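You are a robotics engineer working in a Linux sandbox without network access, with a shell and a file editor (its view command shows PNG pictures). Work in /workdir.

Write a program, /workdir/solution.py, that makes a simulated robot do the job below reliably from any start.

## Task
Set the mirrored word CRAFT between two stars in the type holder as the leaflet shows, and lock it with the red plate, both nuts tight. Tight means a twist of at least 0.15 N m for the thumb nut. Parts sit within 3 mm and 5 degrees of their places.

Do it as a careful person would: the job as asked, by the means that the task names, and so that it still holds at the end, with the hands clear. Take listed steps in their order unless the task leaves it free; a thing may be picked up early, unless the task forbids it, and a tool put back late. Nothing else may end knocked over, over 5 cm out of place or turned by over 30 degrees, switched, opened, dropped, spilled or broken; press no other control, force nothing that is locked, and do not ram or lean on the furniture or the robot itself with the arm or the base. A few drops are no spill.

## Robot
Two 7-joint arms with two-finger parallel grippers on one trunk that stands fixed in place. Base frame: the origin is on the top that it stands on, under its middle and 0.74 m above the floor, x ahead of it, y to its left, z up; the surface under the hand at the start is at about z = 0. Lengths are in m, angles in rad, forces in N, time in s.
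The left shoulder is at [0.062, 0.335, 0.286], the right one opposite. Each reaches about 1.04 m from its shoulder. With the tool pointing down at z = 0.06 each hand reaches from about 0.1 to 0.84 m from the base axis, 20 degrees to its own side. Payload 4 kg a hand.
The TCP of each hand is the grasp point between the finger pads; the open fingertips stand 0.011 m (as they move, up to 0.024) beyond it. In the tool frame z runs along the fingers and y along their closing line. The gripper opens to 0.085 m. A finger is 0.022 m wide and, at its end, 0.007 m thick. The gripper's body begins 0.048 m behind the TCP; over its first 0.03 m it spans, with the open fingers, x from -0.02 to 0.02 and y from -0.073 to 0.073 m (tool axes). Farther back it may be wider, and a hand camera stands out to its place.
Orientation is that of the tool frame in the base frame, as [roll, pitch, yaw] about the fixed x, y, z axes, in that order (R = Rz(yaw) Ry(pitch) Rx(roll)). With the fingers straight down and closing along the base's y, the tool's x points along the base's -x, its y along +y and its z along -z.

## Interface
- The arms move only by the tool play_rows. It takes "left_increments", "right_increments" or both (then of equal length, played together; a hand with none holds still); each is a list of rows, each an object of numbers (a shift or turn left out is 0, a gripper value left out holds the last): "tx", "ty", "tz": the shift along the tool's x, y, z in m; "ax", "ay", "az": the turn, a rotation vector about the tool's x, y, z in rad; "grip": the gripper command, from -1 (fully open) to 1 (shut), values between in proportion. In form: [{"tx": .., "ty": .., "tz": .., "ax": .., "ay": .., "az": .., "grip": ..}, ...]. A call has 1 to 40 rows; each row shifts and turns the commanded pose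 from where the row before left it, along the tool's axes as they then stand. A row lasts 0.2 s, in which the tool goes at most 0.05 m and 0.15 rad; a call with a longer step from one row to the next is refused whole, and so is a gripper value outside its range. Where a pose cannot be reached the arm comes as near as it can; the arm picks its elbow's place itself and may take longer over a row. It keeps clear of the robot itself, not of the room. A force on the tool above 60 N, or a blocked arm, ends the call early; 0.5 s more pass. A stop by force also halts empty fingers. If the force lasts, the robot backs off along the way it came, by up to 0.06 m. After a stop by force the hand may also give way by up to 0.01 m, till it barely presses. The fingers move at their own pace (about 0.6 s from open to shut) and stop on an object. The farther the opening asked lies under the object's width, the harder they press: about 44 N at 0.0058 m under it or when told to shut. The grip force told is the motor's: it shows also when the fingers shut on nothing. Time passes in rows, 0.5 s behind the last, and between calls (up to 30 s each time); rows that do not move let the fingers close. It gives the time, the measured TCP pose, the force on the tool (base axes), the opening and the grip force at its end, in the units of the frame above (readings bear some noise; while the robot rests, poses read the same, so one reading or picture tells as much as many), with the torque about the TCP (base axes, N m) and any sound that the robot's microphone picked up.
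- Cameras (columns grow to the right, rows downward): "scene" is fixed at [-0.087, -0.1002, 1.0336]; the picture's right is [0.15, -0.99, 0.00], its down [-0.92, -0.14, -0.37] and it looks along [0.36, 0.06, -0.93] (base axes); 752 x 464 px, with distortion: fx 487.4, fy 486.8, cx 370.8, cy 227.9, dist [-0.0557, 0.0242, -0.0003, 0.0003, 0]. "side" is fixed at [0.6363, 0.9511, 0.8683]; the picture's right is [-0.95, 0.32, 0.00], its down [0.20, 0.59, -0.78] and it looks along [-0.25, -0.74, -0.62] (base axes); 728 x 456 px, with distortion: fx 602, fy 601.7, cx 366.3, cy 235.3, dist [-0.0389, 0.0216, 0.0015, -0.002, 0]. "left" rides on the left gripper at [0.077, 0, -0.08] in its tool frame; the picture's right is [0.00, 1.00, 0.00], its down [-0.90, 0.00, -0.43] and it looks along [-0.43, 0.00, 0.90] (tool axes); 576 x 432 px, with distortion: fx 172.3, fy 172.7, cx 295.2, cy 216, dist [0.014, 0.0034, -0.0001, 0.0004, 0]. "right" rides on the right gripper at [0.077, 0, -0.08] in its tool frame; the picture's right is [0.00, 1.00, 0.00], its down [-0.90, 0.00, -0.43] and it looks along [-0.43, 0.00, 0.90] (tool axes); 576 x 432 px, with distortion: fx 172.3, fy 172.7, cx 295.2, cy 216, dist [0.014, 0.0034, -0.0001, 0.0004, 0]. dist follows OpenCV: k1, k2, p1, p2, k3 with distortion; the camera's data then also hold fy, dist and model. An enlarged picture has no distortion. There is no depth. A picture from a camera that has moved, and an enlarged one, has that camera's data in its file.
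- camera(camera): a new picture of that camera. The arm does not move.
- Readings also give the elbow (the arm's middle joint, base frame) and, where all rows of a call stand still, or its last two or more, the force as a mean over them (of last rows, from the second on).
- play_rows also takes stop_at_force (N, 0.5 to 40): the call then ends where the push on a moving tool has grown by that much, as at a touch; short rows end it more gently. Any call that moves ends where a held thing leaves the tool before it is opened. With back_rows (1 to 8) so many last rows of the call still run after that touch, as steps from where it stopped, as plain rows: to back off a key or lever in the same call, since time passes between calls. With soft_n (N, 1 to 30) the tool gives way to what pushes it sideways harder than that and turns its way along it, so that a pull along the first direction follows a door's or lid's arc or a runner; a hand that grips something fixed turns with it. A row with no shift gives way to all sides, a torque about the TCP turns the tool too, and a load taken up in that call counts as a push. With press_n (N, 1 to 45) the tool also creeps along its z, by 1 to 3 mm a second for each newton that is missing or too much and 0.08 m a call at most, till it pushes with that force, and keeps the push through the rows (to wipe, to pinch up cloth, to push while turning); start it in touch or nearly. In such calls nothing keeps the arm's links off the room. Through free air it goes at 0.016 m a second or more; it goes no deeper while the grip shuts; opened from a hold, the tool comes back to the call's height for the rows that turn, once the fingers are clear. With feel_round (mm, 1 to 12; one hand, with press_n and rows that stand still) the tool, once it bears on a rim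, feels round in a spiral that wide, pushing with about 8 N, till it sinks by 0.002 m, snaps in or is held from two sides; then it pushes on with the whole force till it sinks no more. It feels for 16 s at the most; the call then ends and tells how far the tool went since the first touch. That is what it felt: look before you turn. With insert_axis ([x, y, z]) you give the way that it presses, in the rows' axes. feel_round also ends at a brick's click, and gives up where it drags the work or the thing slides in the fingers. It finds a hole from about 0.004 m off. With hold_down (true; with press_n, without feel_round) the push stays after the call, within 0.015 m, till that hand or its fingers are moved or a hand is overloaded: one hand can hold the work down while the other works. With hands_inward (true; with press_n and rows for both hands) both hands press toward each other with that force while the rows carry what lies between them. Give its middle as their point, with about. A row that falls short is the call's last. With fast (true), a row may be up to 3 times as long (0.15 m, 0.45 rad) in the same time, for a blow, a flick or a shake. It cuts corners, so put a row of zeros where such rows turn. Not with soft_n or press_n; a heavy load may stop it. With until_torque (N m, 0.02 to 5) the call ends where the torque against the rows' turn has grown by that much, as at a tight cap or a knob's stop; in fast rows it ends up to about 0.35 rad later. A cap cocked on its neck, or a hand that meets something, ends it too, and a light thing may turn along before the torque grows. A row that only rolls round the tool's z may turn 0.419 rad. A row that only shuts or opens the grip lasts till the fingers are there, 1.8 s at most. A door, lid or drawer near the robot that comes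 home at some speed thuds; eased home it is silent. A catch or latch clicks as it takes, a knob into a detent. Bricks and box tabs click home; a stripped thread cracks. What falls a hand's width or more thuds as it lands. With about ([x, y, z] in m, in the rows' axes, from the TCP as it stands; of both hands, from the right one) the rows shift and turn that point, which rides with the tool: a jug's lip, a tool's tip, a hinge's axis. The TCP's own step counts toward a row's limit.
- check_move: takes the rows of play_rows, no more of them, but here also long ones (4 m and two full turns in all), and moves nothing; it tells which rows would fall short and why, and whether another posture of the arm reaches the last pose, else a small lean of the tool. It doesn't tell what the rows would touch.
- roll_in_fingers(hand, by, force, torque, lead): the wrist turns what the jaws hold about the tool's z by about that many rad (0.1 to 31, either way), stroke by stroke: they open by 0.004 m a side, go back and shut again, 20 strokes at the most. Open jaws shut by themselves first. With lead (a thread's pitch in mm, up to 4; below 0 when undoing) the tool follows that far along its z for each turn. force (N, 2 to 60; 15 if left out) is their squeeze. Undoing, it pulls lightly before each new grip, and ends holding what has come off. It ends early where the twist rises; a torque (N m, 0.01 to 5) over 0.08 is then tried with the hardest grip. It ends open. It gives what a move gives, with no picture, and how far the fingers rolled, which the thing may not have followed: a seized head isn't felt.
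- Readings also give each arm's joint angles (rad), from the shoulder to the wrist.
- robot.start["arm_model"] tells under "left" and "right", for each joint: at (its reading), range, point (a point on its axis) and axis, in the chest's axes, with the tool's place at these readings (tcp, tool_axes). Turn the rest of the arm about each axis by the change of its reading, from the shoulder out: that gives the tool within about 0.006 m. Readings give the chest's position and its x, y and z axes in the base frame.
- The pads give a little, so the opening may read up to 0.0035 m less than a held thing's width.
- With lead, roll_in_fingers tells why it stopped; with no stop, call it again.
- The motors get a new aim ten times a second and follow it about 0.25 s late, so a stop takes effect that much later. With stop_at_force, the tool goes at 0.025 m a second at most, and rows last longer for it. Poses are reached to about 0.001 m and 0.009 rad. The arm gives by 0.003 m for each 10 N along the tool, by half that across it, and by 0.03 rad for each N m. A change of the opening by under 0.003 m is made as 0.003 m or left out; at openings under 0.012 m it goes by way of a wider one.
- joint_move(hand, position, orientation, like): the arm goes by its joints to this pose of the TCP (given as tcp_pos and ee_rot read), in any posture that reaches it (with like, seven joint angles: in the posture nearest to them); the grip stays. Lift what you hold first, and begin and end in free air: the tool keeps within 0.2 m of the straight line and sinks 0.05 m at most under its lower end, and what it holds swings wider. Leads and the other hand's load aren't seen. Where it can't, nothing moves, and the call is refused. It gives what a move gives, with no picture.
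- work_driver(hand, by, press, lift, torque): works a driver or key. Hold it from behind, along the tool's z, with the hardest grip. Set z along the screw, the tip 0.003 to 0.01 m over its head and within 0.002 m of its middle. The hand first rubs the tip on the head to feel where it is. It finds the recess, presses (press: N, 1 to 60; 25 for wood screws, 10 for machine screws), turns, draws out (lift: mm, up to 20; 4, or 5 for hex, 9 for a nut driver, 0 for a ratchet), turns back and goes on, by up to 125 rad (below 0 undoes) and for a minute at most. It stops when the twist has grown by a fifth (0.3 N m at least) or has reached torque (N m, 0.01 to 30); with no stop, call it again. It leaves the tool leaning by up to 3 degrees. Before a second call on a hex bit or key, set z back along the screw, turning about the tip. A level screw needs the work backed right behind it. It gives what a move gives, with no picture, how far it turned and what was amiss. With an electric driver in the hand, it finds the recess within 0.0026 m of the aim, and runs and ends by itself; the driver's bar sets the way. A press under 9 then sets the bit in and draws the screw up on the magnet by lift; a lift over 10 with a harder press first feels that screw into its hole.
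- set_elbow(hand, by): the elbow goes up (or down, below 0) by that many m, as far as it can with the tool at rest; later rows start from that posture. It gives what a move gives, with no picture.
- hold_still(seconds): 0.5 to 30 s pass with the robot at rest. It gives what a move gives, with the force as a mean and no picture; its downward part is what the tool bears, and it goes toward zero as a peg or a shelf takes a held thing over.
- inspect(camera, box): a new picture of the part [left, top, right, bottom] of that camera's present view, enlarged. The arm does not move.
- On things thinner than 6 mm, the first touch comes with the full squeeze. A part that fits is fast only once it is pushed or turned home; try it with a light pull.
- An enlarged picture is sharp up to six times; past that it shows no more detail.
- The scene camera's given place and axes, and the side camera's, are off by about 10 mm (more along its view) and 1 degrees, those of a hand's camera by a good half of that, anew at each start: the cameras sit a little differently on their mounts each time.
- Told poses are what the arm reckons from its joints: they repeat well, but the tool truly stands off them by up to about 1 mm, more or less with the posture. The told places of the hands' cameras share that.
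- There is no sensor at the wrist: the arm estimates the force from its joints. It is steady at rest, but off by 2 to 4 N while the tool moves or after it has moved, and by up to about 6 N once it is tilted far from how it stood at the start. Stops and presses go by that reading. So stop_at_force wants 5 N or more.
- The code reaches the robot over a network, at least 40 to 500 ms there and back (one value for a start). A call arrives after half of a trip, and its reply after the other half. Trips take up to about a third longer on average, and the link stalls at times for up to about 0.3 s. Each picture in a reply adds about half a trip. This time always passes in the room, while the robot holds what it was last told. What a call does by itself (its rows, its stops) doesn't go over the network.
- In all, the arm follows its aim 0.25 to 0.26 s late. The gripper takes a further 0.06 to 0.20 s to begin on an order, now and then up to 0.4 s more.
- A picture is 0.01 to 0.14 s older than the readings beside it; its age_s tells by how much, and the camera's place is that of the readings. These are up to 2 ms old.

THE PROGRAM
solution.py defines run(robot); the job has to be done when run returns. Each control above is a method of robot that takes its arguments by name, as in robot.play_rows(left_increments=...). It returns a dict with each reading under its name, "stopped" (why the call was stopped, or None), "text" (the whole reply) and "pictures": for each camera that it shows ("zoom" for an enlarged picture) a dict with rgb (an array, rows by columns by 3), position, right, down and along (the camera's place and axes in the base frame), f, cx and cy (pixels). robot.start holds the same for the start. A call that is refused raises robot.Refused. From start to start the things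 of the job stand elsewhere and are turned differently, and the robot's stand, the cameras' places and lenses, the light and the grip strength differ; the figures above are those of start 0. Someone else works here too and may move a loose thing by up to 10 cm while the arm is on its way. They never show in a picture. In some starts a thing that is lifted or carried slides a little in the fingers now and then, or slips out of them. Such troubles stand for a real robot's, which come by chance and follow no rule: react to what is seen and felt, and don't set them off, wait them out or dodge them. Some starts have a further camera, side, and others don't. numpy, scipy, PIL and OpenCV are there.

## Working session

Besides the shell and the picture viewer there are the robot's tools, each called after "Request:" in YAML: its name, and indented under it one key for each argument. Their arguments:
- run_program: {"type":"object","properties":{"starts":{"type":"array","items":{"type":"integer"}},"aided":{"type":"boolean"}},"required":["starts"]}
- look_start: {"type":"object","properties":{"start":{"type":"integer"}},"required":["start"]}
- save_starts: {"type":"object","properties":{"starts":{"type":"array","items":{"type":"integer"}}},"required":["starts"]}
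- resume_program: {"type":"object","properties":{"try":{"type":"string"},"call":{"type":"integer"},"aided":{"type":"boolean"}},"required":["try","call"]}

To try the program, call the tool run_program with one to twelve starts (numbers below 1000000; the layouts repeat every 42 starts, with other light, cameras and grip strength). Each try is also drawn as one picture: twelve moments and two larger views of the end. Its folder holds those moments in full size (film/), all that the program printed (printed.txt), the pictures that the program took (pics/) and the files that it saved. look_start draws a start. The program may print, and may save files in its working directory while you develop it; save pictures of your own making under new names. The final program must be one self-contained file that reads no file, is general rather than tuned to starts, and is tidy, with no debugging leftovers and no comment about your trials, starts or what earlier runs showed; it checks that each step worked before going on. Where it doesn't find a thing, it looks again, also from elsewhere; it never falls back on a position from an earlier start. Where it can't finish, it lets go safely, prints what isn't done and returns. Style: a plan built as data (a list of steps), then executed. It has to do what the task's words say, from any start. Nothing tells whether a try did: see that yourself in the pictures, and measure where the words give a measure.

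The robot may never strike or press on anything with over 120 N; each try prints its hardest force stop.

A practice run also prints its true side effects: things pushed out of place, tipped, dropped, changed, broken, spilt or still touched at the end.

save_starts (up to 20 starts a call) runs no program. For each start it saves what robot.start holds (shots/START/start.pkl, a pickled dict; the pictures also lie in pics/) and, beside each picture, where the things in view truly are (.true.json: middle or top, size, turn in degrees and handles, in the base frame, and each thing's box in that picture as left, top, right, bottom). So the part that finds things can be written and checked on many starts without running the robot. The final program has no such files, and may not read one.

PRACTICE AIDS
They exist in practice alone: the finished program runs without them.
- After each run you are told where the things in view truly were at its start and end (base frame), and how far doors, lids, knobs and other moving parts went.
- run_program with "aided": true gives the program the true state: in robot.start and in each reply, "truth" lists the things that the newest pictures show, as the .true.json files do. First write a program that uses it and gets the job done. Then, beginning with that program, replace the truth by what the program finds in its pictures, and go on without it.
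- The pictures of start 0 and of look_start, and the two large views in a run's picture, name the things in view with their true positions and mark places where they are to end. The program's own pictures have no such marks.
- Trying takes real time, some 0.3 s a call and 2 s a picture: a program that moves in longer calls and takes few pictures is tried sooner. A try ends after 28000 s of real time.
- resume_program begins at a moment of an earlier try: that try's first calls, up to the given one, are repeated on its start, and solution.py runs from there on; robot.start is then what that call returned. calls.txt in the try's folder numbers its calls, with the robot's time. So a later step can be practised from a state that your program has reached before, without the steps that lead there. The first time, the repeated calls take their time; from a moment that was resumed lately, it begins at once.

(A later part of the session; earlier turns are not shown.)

```bash
cd /workdir; sed -n 305,313p dev/p0_models.py; sed -n 1,76p dev/p1_vision.py
```

```text
     ([stroke((77, 54), (156, 41), 14), stroke((-26, 38), (27, 32), 9)], (150, 70, 65)),
     ([stroke((-60, -74), (20, -88), 20), stroke((73, -88), (155, -88), 19)], (95, 52, 44)),
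     ([stroke((-105, 29), (-74, 25), 8), stroke((-26, 49), (28, 41), 13), stroke((29, -91), (60, -94), 8),
       stroke((163, -88), (197, -88), 8)], (80, 62, 44)),
     ([rectangle(9, 20, x, y) for x, y in ((-194, 105), (-58, 104), (76, 105), (-194, -26))], (85, 83, 78)),
     ([circle(24, -83, -27)], (52, 52, 50))],
    [Solid(shift(z=0.132) @ turn(x=LEAFLET_SLOPE), np.array([0.21, 0.153, 0.004])),
     cuboid((-210, 210), (-76, 117), (0, 10)), cuboid((-210, 210), (20, 90), (0, 160))], slope=LEAFLET_SLOPE)
WALL = cuboid((-2000, 2000), (170, 1000), (0, 2000))        # as near as it may be behind the leaflet


# ---------------------------------------------------------------- seeing

class View:
    """A picture with the pose of its camera."""

    def __init__(self, picture, correction=np.eye(4)):
        told = shift(*picture["position"])
        axes = np.array([picture["right"], picture["down"], picture["along"]]).T
        told[:3, :3] = Rotation.from_matrix(axes).as_matrix()
        self.told, self.pose = told, told @ correction
        self.focus = np.array([picture["f"], picture.get("fy", picture["f"])])
        self.centre = np.array([picture["cx"], picture["cy"]])
        self.lens = picture.get("dist", np.zeros(5))
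        self.rgb = np.array(picture["rgb"], np.float32)
        green, blue = self.rgb[..., 1], self.rgb[..., 2]
        blue[(green > 245) & (green - blue > 48)] = 120     # gold that glare has bleached gets its colour back
        self.clear = np.ones(self.rgb.shape[:2], np.uint8)

    def without(self, solids):
        """The same view with what these solids hide left out of account."""
        view = copy(self)
        view.clear = self.clear.copy()
        for corners in (solid.corners() for solid in solids):
            if self.depth(corners).min() > 0.004:
                cv2.fillConvexPoly(view.clear, cv2.convexHull(self.pixels(corners).astype(np.int32)), 0)
        return view

    def within(self, inside):
        """The same view, but only where it shows places on the table that pass the test."""
        view = copy(self)
        view.clear = self.clear * inside(self.ground(np.dstack(np.indices(self.clear.shape)[::-1]), 0))
        return view

    def rays(self, pixels):
        flat = (pixels - self.centre) / self.focus
        rays = np.concatenate([flat, np.ones_like(flat[..., :1])], -1) @ self.pose[:3, :3].T
        return rays / np.linalg.norm(rays, axis=-1, keepdims=True)

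    def ground(self, pixels, height):
        """The points at that height which the pixels show."""
        rays = self.rays(pixels)
        return self.pose[:3, 3] + rays * (self.pose[2, 3] - height) / np.maximum(-rays[..., 2:], 0.001)

    def depth(self, points):
        return (points - self.pose[:3, 3]) @ self.pose[:3, 2]

    def pixels(self, points, pose=None):
        pose = self.pose if pose is None else pose
        local = (points - pose[:3, 3]) @ pose[:3, :3]
        flat = local[..., :2] / np.maximum(local[..., 2:], 0.001)
        square = np.minimum((flat * flat).sum(-1, keepdims=True), 5.0)
        return flat * (1 + square * (self.lens[0] + square * self.lens[1])) * self.focus + self.centre

    def read(self, image, pixels):
        """The image's values at a grid of pixels, and which of them are in plain view."""
        pixels = np.clip(pixels, -9, 9999).astype(np.float32)
        values = cv2.remap(image, pixels, None, cv2.INTER_LINEAR, borderMode=cv2.BORDER_REPLICATE)
        return values, cv2.remap(self.clear, pixels, None, cv2.INTER_NEAREST) > 0

    def shows(self, points):
        """Which of the points are in plain view."""
        return self.read(self.rgb, self.pixels(np.atleast_2d(points))[None])[1][0]

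    def paleness(self, points):
        """How far from brown the picture is at these points."""
        red, _, blue = self.read(self.rgb, self.pixels(points)[None])[0][0].T
        return np.mean(blue / (red + 1))

    def tinted(self, model, explained=()):
        """How surely each pixel has the model's colour, from -1 to 1, but at most 0 on the explained solids."""
        votes = np.clip(cv2.GaussianBlur(tones(self.rgb, model.tint[:3]), (0, 0), 0.7) + model.tint[3], -1, 1)
        votes[(self.rgb.max(2) > 245) & (model.tint is BRASSY)] = 0      # glare bleaches the gold
        return np.minimum(votes * self.clear, self.without(explained).clear)
```

```bash
cd /workdir; sed -n 1,270p dev/p3_cell.py
```

```text
# ---------------------------------------------------------------- knowing where things are

SURVEY_HEIGHT = 0.32
CALIBRATION_VIEWS = ((0, 0.04, 0, 0.2), (-1.5, 0.04, 0.04, 0.085), (0, 0.077, 0, 0.08), (0, 0, 0, 0.075),
                     (1.5, 0.04, -0.04, 0.085))     # the tool's turn, and the block ahead of, beside and below it
FLAT = (0.003, 0.003, 0.0005, 0.002, 0.002, 0.1)        # how far a fit may move a thing that stands on the table
LEVEL = (0.003, 0.003, 0.0015, 0.002, 0.002, 0.1)       # ... a long one, whose size tells its height
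ASKEW = (0.003, 0.003, 0.004, 0.05, 0.05, 0.1)          # ... one that may stand on something else
ROUGHLY = (0.005, 0.005, 0.008, 0.01, 0.01, 0.05)       # ... one seen from afar
UNSURE = (0.01, 0.01, 0.012, 0.015, 0.015, 0.1)         # ... one seen by a camera that is not calibrated
SEATED = (0.003, 0.003, 0, 0, 0, 0.1)                   # ... one that stands in the holder
GRIPPED = (0.002, 0.0003, 0.0001, 0.002, 0.003, 0.01)   # ... one between the fingers
SLIPPED = (0.003, 0.0003, 0.003, 0.002, 0.05, 0.01)     # ... one that has slid between them
NEEDED = Counter([HOLDER, PLATE, NUT, NUT, *(BLOCKS[glyph] for glyph in WORD)])


@dataclass(eq=False)
class Thing:
    model: Model
    pose: np.ndarray
    seat: np.ndarray = None     # its pose in the holder's frame, once it has been put there
    astray: bool = False        # whether it has to be found anew
    fallen: bool = False        # whether it lies on its side or on something else
    in_sight: bool = False      # whether the last look at the holder showed it in its seat
    tight: bool = False

    def solids(self):
        return [solid.at(self.pose) for solid in self.model.solids]

    def surroundings(self, margin):
        """Corners of a box round a small thing, for aiming a camera."""
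        return replace(self.model.solids[0], radius=margin).at(self.pose).corners()


def solids_of(things):
    return [solid for thing in things for solid in thing.solids()]


def distance(pose, solids):
    return min((solid.distance(pose[:3, 3]) for solid in solids), default=np.inf)


def small_places(view):
    """Where there seem to be blocks, nuts or other small things."""
    places = [place for model, least in ((SPOT, 0.4), (NUT, 0.5))
              for place in spots(view, model, upright(view.pose, 0), 0.6, least)]
    return [place for place in places if view.shows(raised(place, 0.015)[:3, 3]).all()]


def toward_handle(view, holder):
    """The holder's pose, turned to the end at which the view shows the handle; None if it shows at neither."""
    score, pose = max(((best_match(view, HANDLE, turned(pose, 0.09, 0.03), 0.006, 0.002)[0], pose)
                       for pose in (holder, holder @ turn(z=np.pi))), key=first)
    return pose if score > 0.55 else None


def has_colour(view, thing):
    """Whether the view shows the thing's colour at its place."""
    inside = view.without(thing.solids()).clear < view.clear
    return thing.model.tint is not None and (view.tinted(thing.model)[inside] > 0).mean() > 0.15


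def gold_overlap(view, model, pose):
    """How far the gold on and round a block's face coincides with its glyph (at most 1)."""
    x, y = np.meshgrid(np.arange(-14, 14.1, 0.5), np.arange(-11, 11.1, 0.5))
    face = carry(pose, np.dstack([x, y, np.full_like(x, GLYPH_TOP)]) * MM)
    tone, seen = view.read(tones(view.rgb, GILT[2]), view.pixels(face))
    lines = [np.int32(np.round(np.add(line, (14, 11)) * 2)) for line in GLYPHS[model.name]]
    glyph = cv2.fillPoly(np.zeros(x.shape, np.uint8), lines, 1) > 0
    gold = tone > np.median(tone[glyph]) - 0.25
    return (gold & glyph & seen).sum() / max(((gold | glyph) & seen).sum(), 1)


def identify(view, place, reach, spread):
    """(merit, thing) for each kind of small thing that the view may show within reach of the place."""
    for model in SMALL[1:]:
        score, pose = search(view, model, upright(place, 0), reach, 0.001)
        if score < 0.6:
            continue
        if model is BLOCKS["*"]:
            corners = np.vstack([replace(solid, radius=-0.0015).corners() for solid in model.solids])
            pose = min(turned(pose, 2 * np.pi, 2 * np.pi / 5), key=lambda pose: view.paleness(carry(pose, corners)))
        pose, support, _ = fit([view], model.edges, pose, freedom(model, spread), 0.005 if model is NUT else 0.002)
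        if score + support > 1.3:
            overlap = 0.8 if model is NUT else gold_overlap(view, model, pose)
            yield score + support + 3 * overlap, Thing(model, upright(pose, 0))


def settled(pose):
    """The pose, laid flat on the table if it is all but that."""
    return upright(pose, 0) if pose[2, 3] < 0.003 and tilt(pose) < 0.08 else pose


def freedom(model, spread):
    """The spread for a fit, with no turn about z for a round thing."""
    return np.multiply(spread, (1, 1, 1, 1, 1, model.repeat > 0))


def face_edges(model):
    """The edges that still show when a block has neighbours."""
    return model.edges[model.edges[:, 13] == 0]


class Cell:
    """The robot and what it knows of the things round it."""

    def __init__(self, robot):
        self.robot = robot
        self.readings = dict(robot.start)
        self.arms = [Arm(self, "left"), Arm(self, "right")]
        self.active = None
        self.things = []
        self.lost = {}          # for each kind of thing that has gone missing, where it was last
        self.fresh = False      # whether it has looked round since the last setback

    def all(self, model):
        return [thing for thing in self.things if thing.model is model and not thing.astray]

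    def one(self, model):
        return next(iter(self.all(model)), None)

    def loose(self, model):
        return [thing for thing in self.all(model) if thing.seat is None]

    def seated(self):
        return [thing for thing in self.things if thing.seat is not None]

    def missing(self):
        return [model for model, count in NEEDED.items() if len(self.all(model)) < count]

    def shift_away(self, thing):
        """Have the thing moved to a clear spot; blocks that were set after it have to come out, too."""
        later = [other for other in self.seated() if thing.seat is not None and thing.model.name in BLOCKS
                 and other.seat[0, 3] > thing.seat[0, 3] and other.model.name in BLOCKS]
        for other in (thing, *later):
            other.seat, other.fallen = None, True

    def lose(self, thing):
        """Give up the thing's place as unknown."""
        self.shift_away(thing)
        self.things.remove(thing)
        self.lost[thing.model] = thing.pose

    def other(self, arm):
        return self.arms[arm is self.arms[0]]

    def walls(self):
        """The leaflet leans before a wall, which runs square to the robot."""
        return [WALL.at(leaflet.pose @ turn(z=-wrap(4 * heading(leaflet.pose)) / 4)) for leaflet in self.all(LEAFLET)]

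    def fixtures(self, arm):
        """What stays where it is, each solid with the berth that it is to be given."""
        return ([(solid, 0.025) for solid in (*TRUNK, arm.column)] + [(wall, 0.04) for wall in self.walls()]
                + [(solid, 0.03) for solid in solids_of(self.all(LEAFLET))])

    def obstacles(self, arm, ignore=(), other_parked=False):
        other = self.other(arm)
        things = [thing for thing in self.things if thing not in (arm.load, *ignore) and thing.model is not LEAFLET]
        return (self.fixtures(arm) + [(solid, 0.008) for solid in solids_of(things)]
                + [(solid, 0.05) for solid in other.solids(self.parking(other) if other_parked else None)])

    def parking(self, arm):
        """A posture out of the other arm's way and well clear of the wall."""
        postures = np.array([(radius, bearing * arm.outward, height, 0, 0, 0) for bearing in (0.9, 0.6, 0.3, 0, -0.3)
                             for radius, height in ((0.36, 0.2), (0.41, 0.33), (0.3, 0.13))])
        solids, berths = zip(*self.fixtures(arm))
        room = (arm.slack(postures, solids, hand_balls(FULL_OPENING))[1] / berths).min(1)
        return postures[np.argmax(np.minimum(room, 1.5))]

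    def is_parked(self, arm):
        return near(arm.pose, arm.pose_at(self.parking(arm)), 0.02, 0.06)

    def park(self, arm):
        if not self.is_parked(arm):
            arm.travel(arm.pose_at(self.parking(arm)))

    def use(self, arm):
        """Make room for the arm, and have its camera ready for measuring."""
        self.park(self.other(arm))
        self.active = arm
        if not arm.calibrated:
            self.calibrate(arm)

    # -- finding

    def drop_spots(self, thing):
        """Forget the spots that have turned out to be this thing."""
        self.things = [other for other in self.things
                       if other.model is not SPOT or distance(raised(other.pose, 0.01), thing.solids()) > 0.015]

    def note(self, model, pose):
        """Record where one of the large things is; what is seated in the holder goes with it."""
        large = Thing(model, pose)
        self.drop_spots(large)
        self.things = [thing for thing in self.things if thing.model is not model] + [large]
        for thing in self.seated() if model is HOLDER else ():
            thing.pose = pose @ thing.seat

    def holder_look(self):
        """The holder's model with what is seated in it painted on; plate and glyphs stand in for covered edges."""
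        seated = sorted(self.seated(), key=lambda thing: thing.model is not PLATE)
        layers = [([carry(thing.seat, np.c_[line, np.zeros(len(line))] * MM)[:, :2] / MM for line in lines], colour)
                  for thing in seated for lines, colour in thing.model.paint]
        look = replace(HOLDER, paint=HOLDER.paint + layers, window=(60, 30 if layers else HOLDER_TOP, 384, 84))
        if seated and seated[0].model is PLATE:
            flanks = HOLDER.edges[np.abs(HOLDER.edges[:, 1]) > 0.027]
            outline = PLATE.edges[(np.abs(PLATE.edges[:, :2]) > (0.1, 0.02)).any(1)]
            glyphs = [moved(face_edges(thing.model), thing.seat) for thing in seated if thing.model.name in BLOCKS]
            look.edges = np.vstack([flanks, moved(outline, seated[0].seat), *glyphs])
        return look

    def all_views(self):
        """A new view from each camera, with the hands left out."""
        for name in sorted({"scene", "side"} & set(self.robot.start["pictures"])):
            view = View(self.robot.camera(camera=name)["pictures"][name])
            yield view.without(solid for arm in self.arms for solid in arm.solids()[3:])
        for arm in self.arms:
            yield arm.look().without(self.other(arm).solids())

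    def find_leaflet(self, view):
        """Seek the leaflet, which stands ahead of the robot or to one side and faces the work."""
        stands = [turn(z=angle) @ shift(y=distance) for angle in np.radians(np.arange(-200, 21, 10))
                  for distance in np.arange(0.25, 0.8, 0.1)]
        score, pose = best_match(view, LEAFLET, stands, np.array([0.75, 0.12]), 0.008)
        for _ in range(2):
            score, pose = best_match(view, LEAFLET, turned(pose, 0.21, 0.03), 0.03, 0.004)
        return score, pose

    def in_work_area(self, points):
        in_reach = [np.linalg.norm(points[..., :2] - arm.shoulder[:2], axis=-1) < 1.02 for arm in self.arms]
        before_wall = [wall.distance(points) > 0.02 for wall in self.walls()]
        return np.all([in_reach[0] | in_reach[1], points[..., 0] > -0.08, *before_wall], axis=0)

    def find_large(self, arm, view, model, height):
        """Seek the holder or the plate in a wide view, and make sure of it in an enlarged one."""
        for _ in range(2):
            score, pose = search(view, model, upright(view.pose, height), 0.55, 0.005)
            whole = [replace(solid, radius=0.02).at(pose) for solid in model.solids]
            close = arm.look(np.vstack([solid.corners() for solid in whole])) if score > 0.55 else None
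            if close is None:
                return None
            score, pose = search(close, model, pose, 0.02, 0.003, span=0.3)
            pose, support, _ = fit([close], model.edges, pose, ROUGHLY, 0.006)
            if score > 0.6 and support > 0.55:
                return upright(pose, height) if model is PLATE else toward_handle(view, upright(pose, height))
            view = view.without(whole)

    def table_view(self, arm):
        """A wide view from the hand, cut down to the table; the leaflet's place is improved from it."""
        view = arm.look().without(POLE + [arm.column] + self.other(arm).solids())
        score, pose = self.find_leaflet(view)
        if score > (0.6 if self.all(LEAFLET) else 0.42):
            self.note(LEAFLET, pose)
        return view.without(solids_of(self.all(LEAFLET))).within(self.in_work_area)

    def scan(self, arm):
        """Take in all that the arm's camera sees from where it is."""
        view = self.table_view(arm)
        for model, height in ((PLATE, REST_TOP * MM), (HOLDER, 0)):
            if not self.all(model):
                pose = self.find_large(arm, view, self.holder_look() if model is HOLDER else model, height)
                if pose is not None:
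                    self.note(model, pose)
            view = view.without(solids_of(self.loose(model)))
        if self.all(PLATE) and not self.all(REST):
            self.note(REST, upright(self.one(PLATE).pose, 0))
        if self.seated() and not self.all(HOLDER):
            return
```

```bash
cd /workdir; sed -n 271,511p dev/p3_cell.py
```

```text
        view = view.without(solids_of(self.all(REST) + self.seated()))
        for thing in [thing for model in SMALL for thing in self.loose(model) if thing is not arm.load]:
            if view.shows(thing.surroundings(0.01)).all() and not has_colour(view, thing):
                self.lose(thing)
        for place in small_places(view.without(solids_of(thing for thing in self.things if thing.fallen))):
            if distance(place, solids_of(self.things)) > 0.01:
                self.add(self.recognise(arm, place))

    def add(self, thing):
        """Record a small thing that has been recognised, unless its place is taken by a known one."""
        if thing.model is not SPOT:
            self.drop_spots(thing)
        if distance(thing.pose, solids_of(self.things)) > (0.03 if thing.model is SPOT else 0.004):
            self.things.append(thing)

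    def recognise(self, arm, place, reach=0.026, expected=None):
        """The small thing that stands about there, other than known neighbours; a mere spot if of no known kind."""
        spot = Thing(SPOT, upright(place, 0))
        view = arm.look(spot.surroundings(0.015))
        tops = [cuboid((-7, 7), (-8, 8), [thing.model.window[1]] * 2).at(thing.pose)
                for model in SMALL[1:] for thing in self.all(model) if thing not in (expected, arm.load)]
        options = identify(view.without(tops), place, reach, FLAT if arm.calibrated else UNSURE) if view else ()
        return max(options, key=first, default=(0, spot))[1]

    def can_look_from(self, arm, pose):
        return arm.strain([pose], self.obstacles(arm, other_parked=True), hand_balls(FULL_OPENING)) < np.inf

    def viewpoints(self, arms):
        """Arms and poses from which, taken together, the whole table is seen."""
        for x, y, spin in ((0.44, 0.17, 1.6), (0.58, 0.1, 1.6), (0.3, 0, 0), (0.42, 0.02, -1.4), (0.47, 0.36, 0)):
            for arm in arms:
                pose = tool_pose(x, y * arm.outward, SURVEY_HEIGHT, spin * arm.outward)
                if self.can_look_from(arm, pose):
                    yield arm, pose

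    def views_round(self, place, height):
        """An arm, and poses from which its camera sees a place from all round and, at the last, from above."""
        choices = []
        for arm in self.arms:
            obstacles, balls = self.obstacles(arm, other_parked=True), hand_balls(0.04)
            poses = []
            for angle, radius in [(k * np.pi / 3, 0.14) for k in range(6)] + [(0, 0)]:
                eye = shift(*place[:2, 3], height) @ turn(z=angle) @ shift(radius)
                tools = [eye @ turn(z=spin) @ shift(-CAMERA[0, 3]) @ DOWN
                         for spin in (-1.9, -1.35, -0.8, 0.8, 1.35, 1.9)]
                cost, tool = min(((arm.strain([tool], obstacles, balls) + abs(arm.posture(tool)[3]), tool)
                                  for tool in tools), key=first)
                poses += [tool] if cost < np.inf else []
            choices.append((len(poses) + 2.5 * (arm is self.active), arm, poses))
        return max(choices, key=first)[1:]

    def survey(self, enough, viewpoints):
        """Look round with the hands, from one place after another; tells whether enough became known."""
        for arm, pose in viewpoints:
            self.use(arm)
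            arm.travel(pose)
            self.scan(arm)
            if enough():
                return True
        return False

    def lookalikes(self, model, margin):
        """The known things that have the model's colour."""
        return [replace(solid, radius=margin) for thing in self.things if thing.model.tint is model.tint
                for solid in thing.solids()]

    def seek(self, model):
        """Find a thing that has been dropped or moved by its colour, first near where it was last."""
        last, tried = self.lost[model], []
        arm, poses = self.views_round(last, 0.2)
        for arm, pose in chain(((arm, pose) for pose in poses[::-2]), self.viewpoints(self.arms)):
            self.use(arm)
            arm.travel(pose)
            places = [place for place in patches(self.table_view(arm), model, self.lookalikes(model, 0.003))
                      if apart(place, last) < 0.12 or distance(place, solids_of(self.things)) > 0.02]
            for place in sorted(places, key=lambda place: apart(place, last))[:3]:
                if all(apart(place, other) > 0.02 for other in tried):
                    tried.append(place)
                    self.size_up(model, place)
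                    if model not in self.missing():
                        return
        raise Setback(f"the {model.name} cannot be found")

    def size_up(self, model, place):
        """Go round what has the model's colour at that place and record it, however it lies."""
        arm, poses = self.views_round(place, 0.2 if model is PLATE else 0.125)
        self.use(arm)
        box, views = Solid(raised(place, 0.02), np.array([model.radius()] * 2 + [0]), 0.025).corners(), []
        for pose in (pose for pose in poses if any(True for _ in arm.ways(pose))):
            arm.travel(pose)
            view = arm.look(box)
            views += [view.without(POLE + [arm.column] + solids_of(self.all(LEAFLET)))] if view else []
        solids = [solid.at(thing.pose) for thing in self.things if thing.model not in (SPOT, LEAFLET)
                  for solid in thing.model.shape()]
        solids = [TABLE_TOP] + [solid for solid in solids if distance(place, [solid]) < model.radius() + 0.08]
        if not views:
            return
        pose, merit = fit_silhouette(views, model, place, self.lookalikes(model, 0.001), solids)
        up = self.lost[model][:3, 2] if model is NUT else (0, 0, 1)
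        if model.name not in BLOCKS and pose[:3, 2] @ up < 0:       # their outline is the same either way up
            pose = model.turned_over(pose)
        thing = Thing(model, settled(pose), fallen=model is not PLATE or tilt(pose) > 0.2)
        if model is not PLATE and pose[2, 3] < 0.003 and tilt(pose) < 0.15:
            standing = self.recognise(arm, pose, 0.008)
            thing = thing if standing.model is SPOT else standing
        if merit > 0.55 or (thing.model is not PLATE and not thing.fallen):
            self.drop_spots(thing)
            self.things.append(thing)

    # -- measuring

    def calibration_poses(self, arm, place):
        """(strain, pose) for views of a place from high and low, and from several sides."""
        obstacles, balls = self.obstacles(arm, other_parked=True), hand_balls(FULL_OPENING)
        facing = shift(*place[:3, 3]) @ turn(z=arm.posture(place @ DOWN)[1])
        for spin, ahead, aside, z in CALIBRATION_VIEWS:
            poses = {extra: facing @ turn(z=spin + extra) @ shift(-ahead, aside, z) @ DOWN
                     for extra in (0, -0.6, 0.6, -1.2, 1.2)}
            yield min(((arm.strain([pose], obstacles, balls) + abs(extra), pose) for extra, pose in poses.items()),
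                      key=first)

    def calibration_block(self, arm):
        """A block that the arm can look at from all sides: one that is known, or else one that it finds."""
        def by_ease(things):
            costs = [sum(map(first, self.calibration_poses(arm, thing.pose))) + apart(thing.pose, arm.pose)
                     for thing in things]
            return [things[k] for k in np.argsort(costs) if costs[k] < np.inf]

        for thing in by_ease([thing for thing in self.things if thing.model.name in BLOCKS and not thing.fallen]):
            return thing
        for _, pose in self.viewpoints([arm]):
            arm.travel(pose)
            for spot in by_ease([Thing(SPOT, place) for place in small_places(self.table_view(arm))]):
                thing = self.recognise(arm, spot.pose)
                if thing.model.name in BLOCKS:
                    return thing
        raise Setback(f"the {arm.side} hand finds no block to calibrate its camera on")

    def calibrate(self, arm):
        """Find how the camera truly sits on the hand, from several views of one block."""
        thing, marks, step = self.calibration_block(arm), [], np.zeros(9)

        def block(step):
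            return thing.pose @ nudge([*step[6:8], 0, 0, 0, step[8]])

        def misses(step):
            return [m.misses(block(step), m.view.told @ nudge(step[:6])) for m in marks]

        for k in range(len(CALIBRATION_VIEWS)):
            arm.travel(list(self.calibration_poses(arm, block(step)))[k][1])
            view = arm.look(Thing(thing.model, block(step)).surroundings(0.015))
            score, guess = search(view, thing.model, block(step), 0.025, 0.001, span=0.6)
            _, support, seen = fit([view], face_edges(thing.model), guess, UNSURE)
            if score < 0.5 or support < 0.6:
                if thing in self.loose(thing.model):
                    self.lose(thing)
                raise Setback(f"block {thing.model.name} is no longer where it was")
            marks += seen
            for tolerance in (0.01, 0.001, 0.0002):
                step = least_misses(lambda change: np.concatenate(misses(change)),
                                    np.array([0.008] * 3 + [0.012] * 3 + [0.02, 0.02, 0.1]), tolerance, step)
            arm.correction = nudge(step[:6])
        if agreement(marks, misses(step)) < 0.75:
            raise Setback("the views for calibrating the camera do not agree")
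        arm.calibrated = True

    def close_ups(self, arm, pose, stretches, past_load=True):
        """Enlarged views of stretches (mm) along the holder or the plate."""
        boxes = (cuboid(stretch, (-32, 32), (0, 12)).at(pose).corners() for stretch in stretches)
        return [view for view in (arm.look(box, past_load) for box in boxes) if view is not None]

    def measure_plate(self, arm):
        """Measure the plate where it lies loose."""
        plate = self.one(PLATE)
        score, pose = search(arm.look(), PLATE, plate.pose, 0.03, 0.002, span=0.6)
        views = self.close_ups(arm, pose, ((-125, -20), (20, 125))) if score > 0.6 else []
        fits = [fit(views, PLATE.edges, pose, ASKEW, 0.005)] if views else []
        if not fits or fits[0][1] < 0.5:
            self.lose(plate)
            raise Setback("the plate is no longer where it was")
        plate.pose = settled(fits[0][0])

    def measure_holder(self, arm):
        """Measure the holder and all that is seated in it; tells whether it was about where it was thought to be."""
        holder = self.one(HOLDER)
        views = self.close_ups(arm, raised(holder.pose, HOLDER_TOP * MM), ((-126, -45), (-40, 40), (45, 126)))
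        edges, fits = self.holder_look().edges, [(0, 0, None, None)]
        standing = [thing for thing in self.seated() if thing.model is not PLATE]
        covering = [thing for thing in standing if thing.model is NUT or self.loose(PLATE) == self.all(PLATE)]
        for along, span in ((0, 0.0015), (0, 0.005), (-0.006, 0.005), (0.006, 0.005)) if views else ():
            start = holder.pose @ shift(along)
            covered = [solid.at(start @ thing.seat) for thing in covering for solid in thing.model.solids]
            pose, support, _ = fit([view.without(covered) for view in views], edges, start, LEVEL, span)
            seats = [self.fit_seated(thing, upright(pose, 0), views) for thing in standing]
            fits.append((support + max(map(first, seats), default=support), support, upright(pose, 0), seats))
            if fits[-1][0] > 1.8:
                break
        _, support, pose, seats = max(fits, key=first)
        if support < 0.45:
            holder.astray = True
            return False
        self.note(HOLDER, pose)
        for thing, (support, seat, exposed) in zip(standing, seats):
            if support < 0.6 and (view := arm.look(thing.surroundings(0.005))):     # it may straddle two views
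                support, seat, exposed = self.fit_seated(thing, pose, [view])
            thing.in_sight = support > (0.35 if thing.model is NUT else 0.5)
            if thing.in_sight:
                thing.seat, thing.pose = seat, pose @ seat
            elif exposed and thing.model is not NUT and thing in covering:
                self.lose(thing)
                raise Setback(f"block {thing.model.name} has left its place in the holder")
        return True

    def fit_seated(self, thing, holder, views):
        """How well a seated thing shows in the holder at that pose, its seat as seen, and whether it is exposed."""
        covered = [solid.at(holder @ nut.seat) for nut in self.seated() if nut.model is NUT and nut is not thing
                   for solid in nut.model.solids]
        views = [view.without(covered) for view in views]
        edges = face_edges(thing.model)
        pose, support, marks = fit(views, edges, holder @ thing.seat, freedom(thing.model, SEATED))
        sought = np.vstack([m.sought for m in marks])
        exposed = len(sought) > 0.4 * len(edges) and (sought[:, 6:8] ** 2).sum(0).min() > 5
        return support, inverse(holder) @ pose, exposed

    def measure_load(self, arm):
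        """Measure how the load sits between the fingers."""
        load = arm.load
        if load.model is PLATE:
            views, guess = self.close_ups(arm, load.pose, ((-125, -20), (20, 125)), past_load=False), load.pose
        else:
            views = [arm.look(load.surroundings(0.006), past_load=False)]
            guess = search(views[0], load.model, load.pose, 0.008, 0.001, span=0.01)[1]
        fits = []
        for start, spread, span in ((load.pose, GRIPPED, 0.0012), (load.pose, SLIPPED, 0.003), (guess, SLIPPED, 0.005)):
            fits.append(fit(views, load.model.edges, start, freedom(load.model, spread), span)[:2])
            if fits[-1][1] > 0.75:
                break
        pose, support = max(fits, key=lambda f: f[1] + 0.12 * (f is fits[0]))       # a slide has to show clearly
        if support < 0.5:
            raise Setback(f"the {load.model.name} cannot be made out in the fingers")
        load.pose, arm.hold = pose, inverse(arm.pose) @ pose
```

```bash
cd /workdir; sed -n 1,350p dev/p4_job.py
```

```text
# ---------------------------------------------------------------- handling things

ATTEMPTS = 10           # for each step
HOVER = 0.05            # how high the underside of a load travels over the table
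TOUCH = 8               # the force (N) that ends a guarded move
TIGHT = 0.15            # the twist (N m) that a nut has to resist
FINGER_ROOM = 0.012     # how much wider than a thing the fingers come down round it
LEANS = np.radians([0, 8, 16, 24, 32, 40, 48, 56, -8, -16, -24, -32, -40])
ROUND_NUT = 0.033       # the opening at which the fingers swing freely round a nut
ON_NUT = 0.012          # ... and that at which they meet its top on both sides of the stud
UPRIGHT_REACH = 0.706   # how far from its shoulder a hand can work while it points straight down
RETRIES = [shift(x * MM, y * MM) for x, y in ((0, 0), (0, 0), (0, 0.8), (0, -0.8), (0.8, 0), (-0.8, 0))]
LOOSELY = (0.0008, 0.0008, 0.001, 0.012, 0.012, 0.012)
CLOSELY = (0.0005, 0.0004, 0.001, 0.008, 0.008, 0.008)


@dataclass
class Grip:
    """A way to hold a thing."""
    pose: np.ndarray    # of the tool, in the thing's frame
    width: float
    final: bool         # whether the thing can be put in its place from this grip
    cost: float


def grip_at(width, tips, yaw, lean, final, along=0, aside=0):
    """A grip with the lowest corner of the fingertips at a given height (mm) on the thing."""
    height = tips + 8 * np.cos(lean) + 11 * abs(np.sin(lean))
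    pose = tool_pose(along * MM, aside * MM, height * MM, yaw, lean) @ shift(z=0.008 - fingertip(width * MM))
    return Grip(pose, width * MM, final, 2 * abs(lean) + 3 * (not final) + tips / 3 + abs(along) / 100)


def grips_for(model):
    """The grips on a thing that stands upright."""
    if model is PLATE:
        rail = (PLATE_WIDTH - WINDOW_WIDTH) / 2
        return [grip_at(PLATE_WIDTH - 2 * abs(aside), tips, yaw, lean, lean < 0.3 and not aside, along, aside)
                for yaw in (0, np.pi) for lean in LEANS[:4] for tips in (1.2, 3.2) for along in (0, -25, 25, -50, 50)
                for aside in (0, (PLATE_WIDTH - rail) / 2, (rail - PLATE_WIDTH) / 2)]
    if model is NUT:
        return [grip_at(NUT_WIDTH, 3, yaw, lean, lean == 0) for yaw in np.arange(24) * np.pi / 12 for lean in LEANS]
    width = BLOCK_WIDTH[model.name]
    clear_of_neighbour = (22 - width) / 2 + 1
    return ([grip_at(BLOCK_BODY, 12, yaw, 0, True, clear_of_neighbour) for yaw in (0, np.pi)]
            + [grip_at(width if k % 2 else BLOCK_BODY, 11, k * np.pi / 2, lean, False)
               for k in range(4) for lean in LEANS])


def resting(model, pose):
    """The pose, turned as it is, with the thing's lowest corner on the table at the origin."""
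    pose = shift(*-pose[:3, 3]) @ pose
    return raised(pose, -min(solid.at(pose).corners()[:, 2].min() for solid in model.shape()))


def rightings(model, grip):
    """The poses in which a thing can be set down from a grip with the hand off the table, the most upright first."""
    ideal = np.clip(np.arctan2(grip.pose[2, 0], 0.01 - grip.pose[2, 2]), LEANS.min(), LEANS.max())
    balls = hand_balls(grip.width)
    for lean in sorted({ideal, *LEANS}, key=lambda lean: abs(lean - ideal)):
        pose = resting(model, tool_pose(0, 0, 0, 0, lean) @ inverse(grip.pose))
        if (carry(pose @ grip.pose, balls[:, :3])[:, 2] - balls[:, 3]).min() > 0.001:
            yield pose


def pinch(points):
    """How pads that close along y, with their tips at the origin, meet the points: middle, width and firmness."""
    x, y, z = points[(np.abs(points[:, 0]) < 0.0125) & (points[:, 2] < 0.0015)].T
    on_pad = (np.abs(x) < 0.0095) & (z < -0.0015) & (z > -0.024)
    if not on_pad.any():
        return 0, 0, 0
    contacts = [np.c_[x, z][on_pad & (side * y > (side * y).max() - 0.0008)] for side in (-1, 1)]
    count = min(map(len, contacts))
    facing = count and np.linalg.norm(contacts[0].mean(0) - contacts[1].mean(0)) < 0.25 * np.ptp(y)
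    return (y.min() + y.max()) / 2, np.ptp(y), np.sqrt(count) * facing


def any_grips(thing):
    """The grips on a thing however it lies: wherever two opposite faces or edges of it meet the pads."""
    slim = (1, 1 if thing.model.repeat else 0.25, 1)        # a round thing is held through its middle only
    shape = [replace(solid, half=solid.half * slim).at(thing.pose) for solid in thing.model.shape()]
    bodies = [shape] + [[rail] for rail in shape if rail.half.max() > 0.1]
    normals = {tuple(axis.round(6)) for solid in shape for axis in solid.pose[:3, :3].T}
    lines = {(np.arctan2(-x, y), slope) for x, y, z in normals for slope in (0, np.arcsin(z))
             if abs(slope) < 0.65 and abs(z) < 0.95}
    for points in (np.vstack([solid.surface(0.002) for solid in body]) for body in bodies):
        for (yaw, slope), flip, lean in product(lines, (0, np.pi), LEANS):
            frame = shift(*points.mean(0)) @ turn(z=yaw) @ turn(x=slope) @ tool_pose(0, 0, 0, flip, lean)
            local = carry(inverse(frame), points)
            for along, depth in product(np.arange(-12, 13, 4) * MM, np.arange(-9, 10, 2) * MM):
                middle, width, firmness = pinch(local - (along, 0, depth))
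                if firmness > 2 and width + FINGER_ROOM < FULL_OPENING:
                    tool = frame @ shift(along, middle, depth - fingertip(width))
                    yield Grip(inverse(thing.pose) @ tool, width, False, 0.5 * abs(lean) + abs(slope) + 12 / firmness)


def hovering(tool, height=HOVER):
    """The pose drawn back along the fingers till it is about that much higher."""
    return tool @ shift(z=-height / max(-tool[2, 2], 0.7))


def overviews(cell, tool, model):
    """Poses, turned like the tool, from which the holder is in view past a load of that kind."""
    middle = upright(cell.one(HOLDER).pose, 0.14)
    lean = cell.arms[0].posture(tool)[4]
    level = tool_pose(*middle[:3, 3], heading(tool @ DOWN))
    offsets = [shift(y=side * 0.065) for side in (-1, 1)] if model is PLATE else [shift(-0.042)]
    return [level @ offset @ turn(y=lean) for offset in offsets]


def best_overview(cell, arm, tool, model, obstacles, balls):
    return min(((arm.strain([pose], obstacles, balls), pose) for pose in overviews(cell, tool, model)), key=first)


def picking_strain(cell, arm, thing, pose, grip, ignore=()):
    """How awkward it is to come down round the thing at that pose, close on it and lift it."""
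    tool = pose @ grip.pose
    obstacles = cell.obstacles(arm, [thing, *ignore], other_parked=True) + [(TABLE_TOP, 0.001)]
    balls = np.vstack([hand_balls(grip.width + FINGER_ROOM), hand_balls(grip.width)])
    strain = arm.strain([hovering(tool, height) for height in (0, HOVER / 4, HOVER / 2, HOVER)], obstacles, balls)
    if strain == np.inf:
        return strain
    return max(strain, arm.strain([hovering(tool)], obstacles, arm.balls(grip.width, thing, inverse(grip.pose))))


def placing_strain(cell, arm, thing, grip, seat):
    tool = cell.one(HOLDER).pose @ seat @ grip.pose
    obstacles = cell.obstacles(arm, cell.things, other_parked=True)
    balls = arm.balls(grip.width, thing, inverse(grip.pose))
    return (arm.strain([tool, raised(tool, HOVER)], obstacles, balls)
            + 0.5 * best_overview(cell, arm, tool, thing.model, obstacles, balls)[0])


def placings(cell, thing, seats):
    """(cost, arm, grip, seat) for each arm and final grip with which the thing can be brought to one of the seats."""
    for arm in cell.arms:
        strains = {}
        for grip in (grip for grip in grips_for(thing.model) if grip.final):
            tools = [tuple((seat @ grip.pose).round(4).flat) for seat in seats]
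            strains.update((tool, placing_strain(cell, arm, thing, grip, seat))
                           for tool, seat in zip(tools, seats) if tool not in strains)
            strain, seat = min(zip(map(strains.get, tools), seats), key=first)
            if strain < np.inf:
                yield strain + grip.cost + 0.6 * (arm is not cell.active), arm, grip, seat


def free_spots(cell, arm, thing, grip):
    """(cost, pose) for clear places on the table where the arm can set the thing down, the nearest first."""
    solids = solids_of(other for other in cell.things if other is not thing) + TRUNK
    outline, room = load_balls(thing.model.solids[0])[:, :3], 0.035 if thing.model is PLATE else 0.06
    places = [shift(x, y) for x in np.arange(0.18, 0.64, 0.03) for y in np.arange(-0.27, 0.28, 0.03)]
    places = [place for place in places if distance(place, solids) > room]
    places.sort(key=lambda place: apart(place, thing.pose))
    for lying, place, yaw in product(rightings(thing.model, grip), places, np.arange(8) * np.pi / 4):
        pose = place @ turn(z=yaw) @ lying
        if min(solid.distance(carry(pose, outline)).min() for solid in solids) > room:
            strain = picking_strain(cell, arm, thing, pose, grip)
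            if strain < np.inf:
                yield strain + 3 * apart(place, thing.pose) + 4 * tilt(lying), pose


def best_rescue(cell, thing, ignore=()):
    """(cost, thing, arm, grip) for the best way to take up a fallen thing so that it can be stood up."""
    nearby = [solid for solid in solids_of(other for other in cell.things if other not in (thing, *ignore))
              if distance(thing.pose, [solid]) < 0.1]
    options = []
    for grip in any_grips(thing):
        balls = hand_balls(grip.width + FINGER_ROOM)
        centres = carry(thing.pose @ grip.pose, balls[:, :3])
        if all((solid.distance(centres) > balls[:, 3]).all() for solid in (TABLE_TOP, *nearby)):
            cost = grip.cost + 4 * tilt(next(rightings(thing.model, grip), DOWN))
            options += [(cost + 0.6 * (arm is not cell.active), arm, grip) for arm in cell.arms]
    best = np.inf, thing, None, None
    for cost, arm, grip in sorted(options, key=first):
        if cost < best[0]:
            cost += picking_strain(cell, arm, thing, thing.pose, grip, ignore)
            best = min(best, (cost, thing, arm, grip), key=first)
    return best


def choose(cell, model, seats):
    """The best way on for a loose thing of this kind: (thing, arm, grip, goal).

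    The goal is one of the seats, or, if the grip is not a final one, a spot from where a final one works.
    """
    def direct(thing, pose):
        return min(((cost + picking_strain(cell, arm, thing, pose, grip), thing, arm, grip, seat)
                    for cost, arm, grip, seat in finals), key=first)

    def by_way_of_spot(cost, thing, arm, grip):
        spots = islice(free_spots(cell, arm, thing, grip), 400) if cost < np.inf else ()
        ways = ((cost + strain + direct(thing, pose)[0], thing, arm, replace(grip, final=False), pose)
                for strain, pose in spots)
        return min(islice((way for way in ways if way[0] < np.inf), 30), key=first, default=(np.inf,))

    things = cell.loose(model)
    finals = list(placings(cell, things[0], seats))
    if not finals:
        raise Setback(f"no hand can reach the place of the {model.name}")
    best = min((direct(thing, thing.pose) for thing in things), key=first)
    if best[0] == np.inf:
        picks = sorted(((picking_strain(cell, arm, thing, thing.pose, grip) + grip.cost, thing, arm, grip)
                        for thing in things for arm in cell.arms for grip in grips_for(model)), key=first)
        best = next((way for way in (by_way_of_spot(*pick) for pick in picks[:4]) if way[0] < np.inf), best)
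    if best[0] == np.inf:
        cell.shift_away(things[0])
        raise Setback(f"no way is found to bring the {model.name} to its place")
    return best[1:]


def approach(cell, arm, thing, grip):
    """Hover over the thing and measure it; tells whether it lies as it was thought to."""
    expected = thing.pose
    arm.grip(grip.width + FINGER_ROOM)
    arm.travel(hovering(expected @ grip.pose))
    if thing.model is PLATE:
        cell.measure_plate(arm)
    else:
        found = cell.recognise(arm, expected, expected=thing)
        if found.model is not thing.model:
            cell.lose(thing)
            raise arm.failure(arm.pose, f"does not see the {thing.model.name} where it was")
        thing.pose = found.pose if thing.model is not NUT else shift(*found.pose[:3, 3] - expected[:3, 3]) @ expected
    return near(thing.pose, expected, 0.015, 0.2)


def descend(arm, tool, name):
    """Bring the open fingers down round a thing."""
    if apart(arm.pose, hovering(tool)) > 0.03:
        arm.travel(hovering(tool))
    arm.straight(hovering(tool, 0.024))
    arm.settle(hovering(tool, 0.024), LOOSELY)
    if arm.straight(tool, 0.004, stop_at_force=TOUCH) and not near(arm.pose, tool, 0.002, 0.03):
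        raise arm.failure(tool, f"met something on its way down to the {name}")


def take(cell, arm, thing, grip):
    try:
        descend(arm, thing.pose @ grip.pose, thing.model.name)
        arm.grip(0)
        if not (0.003 if thing.fallen else grip.width - 0.0045) < arm.opening < grip.width + 0.003:
            raise arm.failure(arm.pose, f"did not close its fingers on the {thing.model.name}")
    except Setback:
        cell.lose(thing)
        raise
    hold = inverse(arm.pose) @ thing.pose
    arm.load, arm.hold = thing, shift(y=-(hold @ grip.pose)[1, 3]) @ hold
    top = hovering(arm.aim)
    if thing.fallen or thing.model is PLATE:
        arm.straight(raised(arm.aim, 0.014), 0.01)
    arm.straight(top, 0.01)


def release(arm):
    arm.load = None
    arm.grip(min(arm.opening + FINGER_ROOM, FULL_OPENING))
    arm.straight(hovering(arm.aim))


def put_down(cell, arm, pose):
    """Set the load down on the table; if it cannot be stood up, how it comes to lie has to be seen anew."""
    thing, tool = arm.load, pose @ inverse(arm.hold)
    arm.travel(hovering(tool))
    if not arm.straight(raised(tool, 0.008), 0.004, stop_at_force=TOUCH):
        arm.straight(raised(tool, -0.002), 0.001, stop_at_force=TOUCH)
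    if tilt(pose) > 0.45:
        cell.lose(thing)
    thing.pose, thing.fallen = upright(thing.pose, 0), False
    release(arm)


def put_aside(cell, arm):
    load = arm.load
    places = islice(free_spots(cell, arm, load, Grip(inverse(arm.hold), arm.opening, False, 0)), 100)
    right_here = shift(*load.pose[:2, 3]) @ resting(load.model, load.pose)
    put_down(cell, arm, min(places, key=first, default=(0, right_here))[1])


def fetch(cell, model, seats):
    """Get a thing of this kind into a grip from which it can be seated.  Gives the arm and the seat."""
    for _ in range(6):
        thing, arm, grip, goal = choose(cell, model, seats)
        cell.use(arm)
        if approach(cell, arm, thing, grip):
            take(cell, arm, thing, grip)
            if grip.final:
                return arm, goal
            put_down(cell, arm, goal)
    raise Setback(f"the {model.name} cannot be got hold of")


def view_holder(cell, arm, tool):
    """Measure the holder from over it, with the tool turned about as given."""
    for _ in range(3):
        balls = arm.balls(arm.opening, arm.load, arm.hold)
        arm.travel(best_overview(cell, arm, tool, arm.load and arm.load.model, cell.obstacles(arm), balls)[1])
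        if cell.measure_holder(arm):
            return
        if not cell.survey(lambda: cell.all(HOLDER), cell.viewpoints([arm])):
            break
    raise Setback("the holder is no longer where it was")


def lower_onto(cell, arm, seat, mouth):
    """Bring the load down into its seat; mouth is how high over that it is still free.  Gives the height left."""
    def goal(height):
        return raised(cell.one(HOLDER).pose @ seat @ inverse(arm.hold), height)

    above = HOVER - seat[2, 3]
    arm.travel(goal(above))
    arm.settle(goal(above), LOOSELY)
    if not arm.straight(goal(mouth), 0.004, stop_at_force=TOUCH):
        arm.settle(goal(mouth), CLOSELY)
        if arm.straight(goal(0), 0.0015, stop_at_force=TOUCH):      # a first touch may be a mere graze
            arm.straight(goal(0), 0.0015, stop_at_force=TOUCH)
    return arm.pose[2, 3] - goal(0)[2, 3]


def leave_seated(cell, arm, seat):
    """Let the load go in its seat."""
    thing = arm.load
    thing.seat, thing.pose = seat, cell.one(HOLDER).pose @ seat
    release(arm)
    return thing


def sits_well(thing, seat):
    miss = np.abs(step_between(seat, thing.seat))
    return thing.in_sight and miss[:2].max() < 0.002 and miss[5] < 0.07


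def stud_reach(cell, holder):
    """How far out an arm has to reach for the farther stud of a holder at that pose."""
    return max(min(apart(holder @ nut_seat(end, 0), shift(*arm.shoulder)) for arm in cell.arms) for end in (-1, 1))


def handier_place(cell):
    """If a stud is too far out for an upright hand: a clear place for the holder, close by, where it is not."""
    holder = cell.one(HOLDER)
    if holder and stud_reach(cell, holder.pose) > UPRIGHT_REACH + 0.006:
        solids = solids_of(thing for thing in cell.things if thing is not holder and thing.seat is None)
        for length, angle in product((0.015, 0.025, 0.035, 0.042), np.arange(24) * np.pi / 12):
            pose = shift(length * np.cos(angle), length * np.sin(angle)) @ holder.pose
            outline = np.vstack([solid.at(pose).surface(0.01) for solid in HOLDER.solids])
            if stud_reach(cell, pose) < UPRIGHT_REACH and min(s.distance(outline).min() for s in solids) > 0.01:
                return pose
    return None
```

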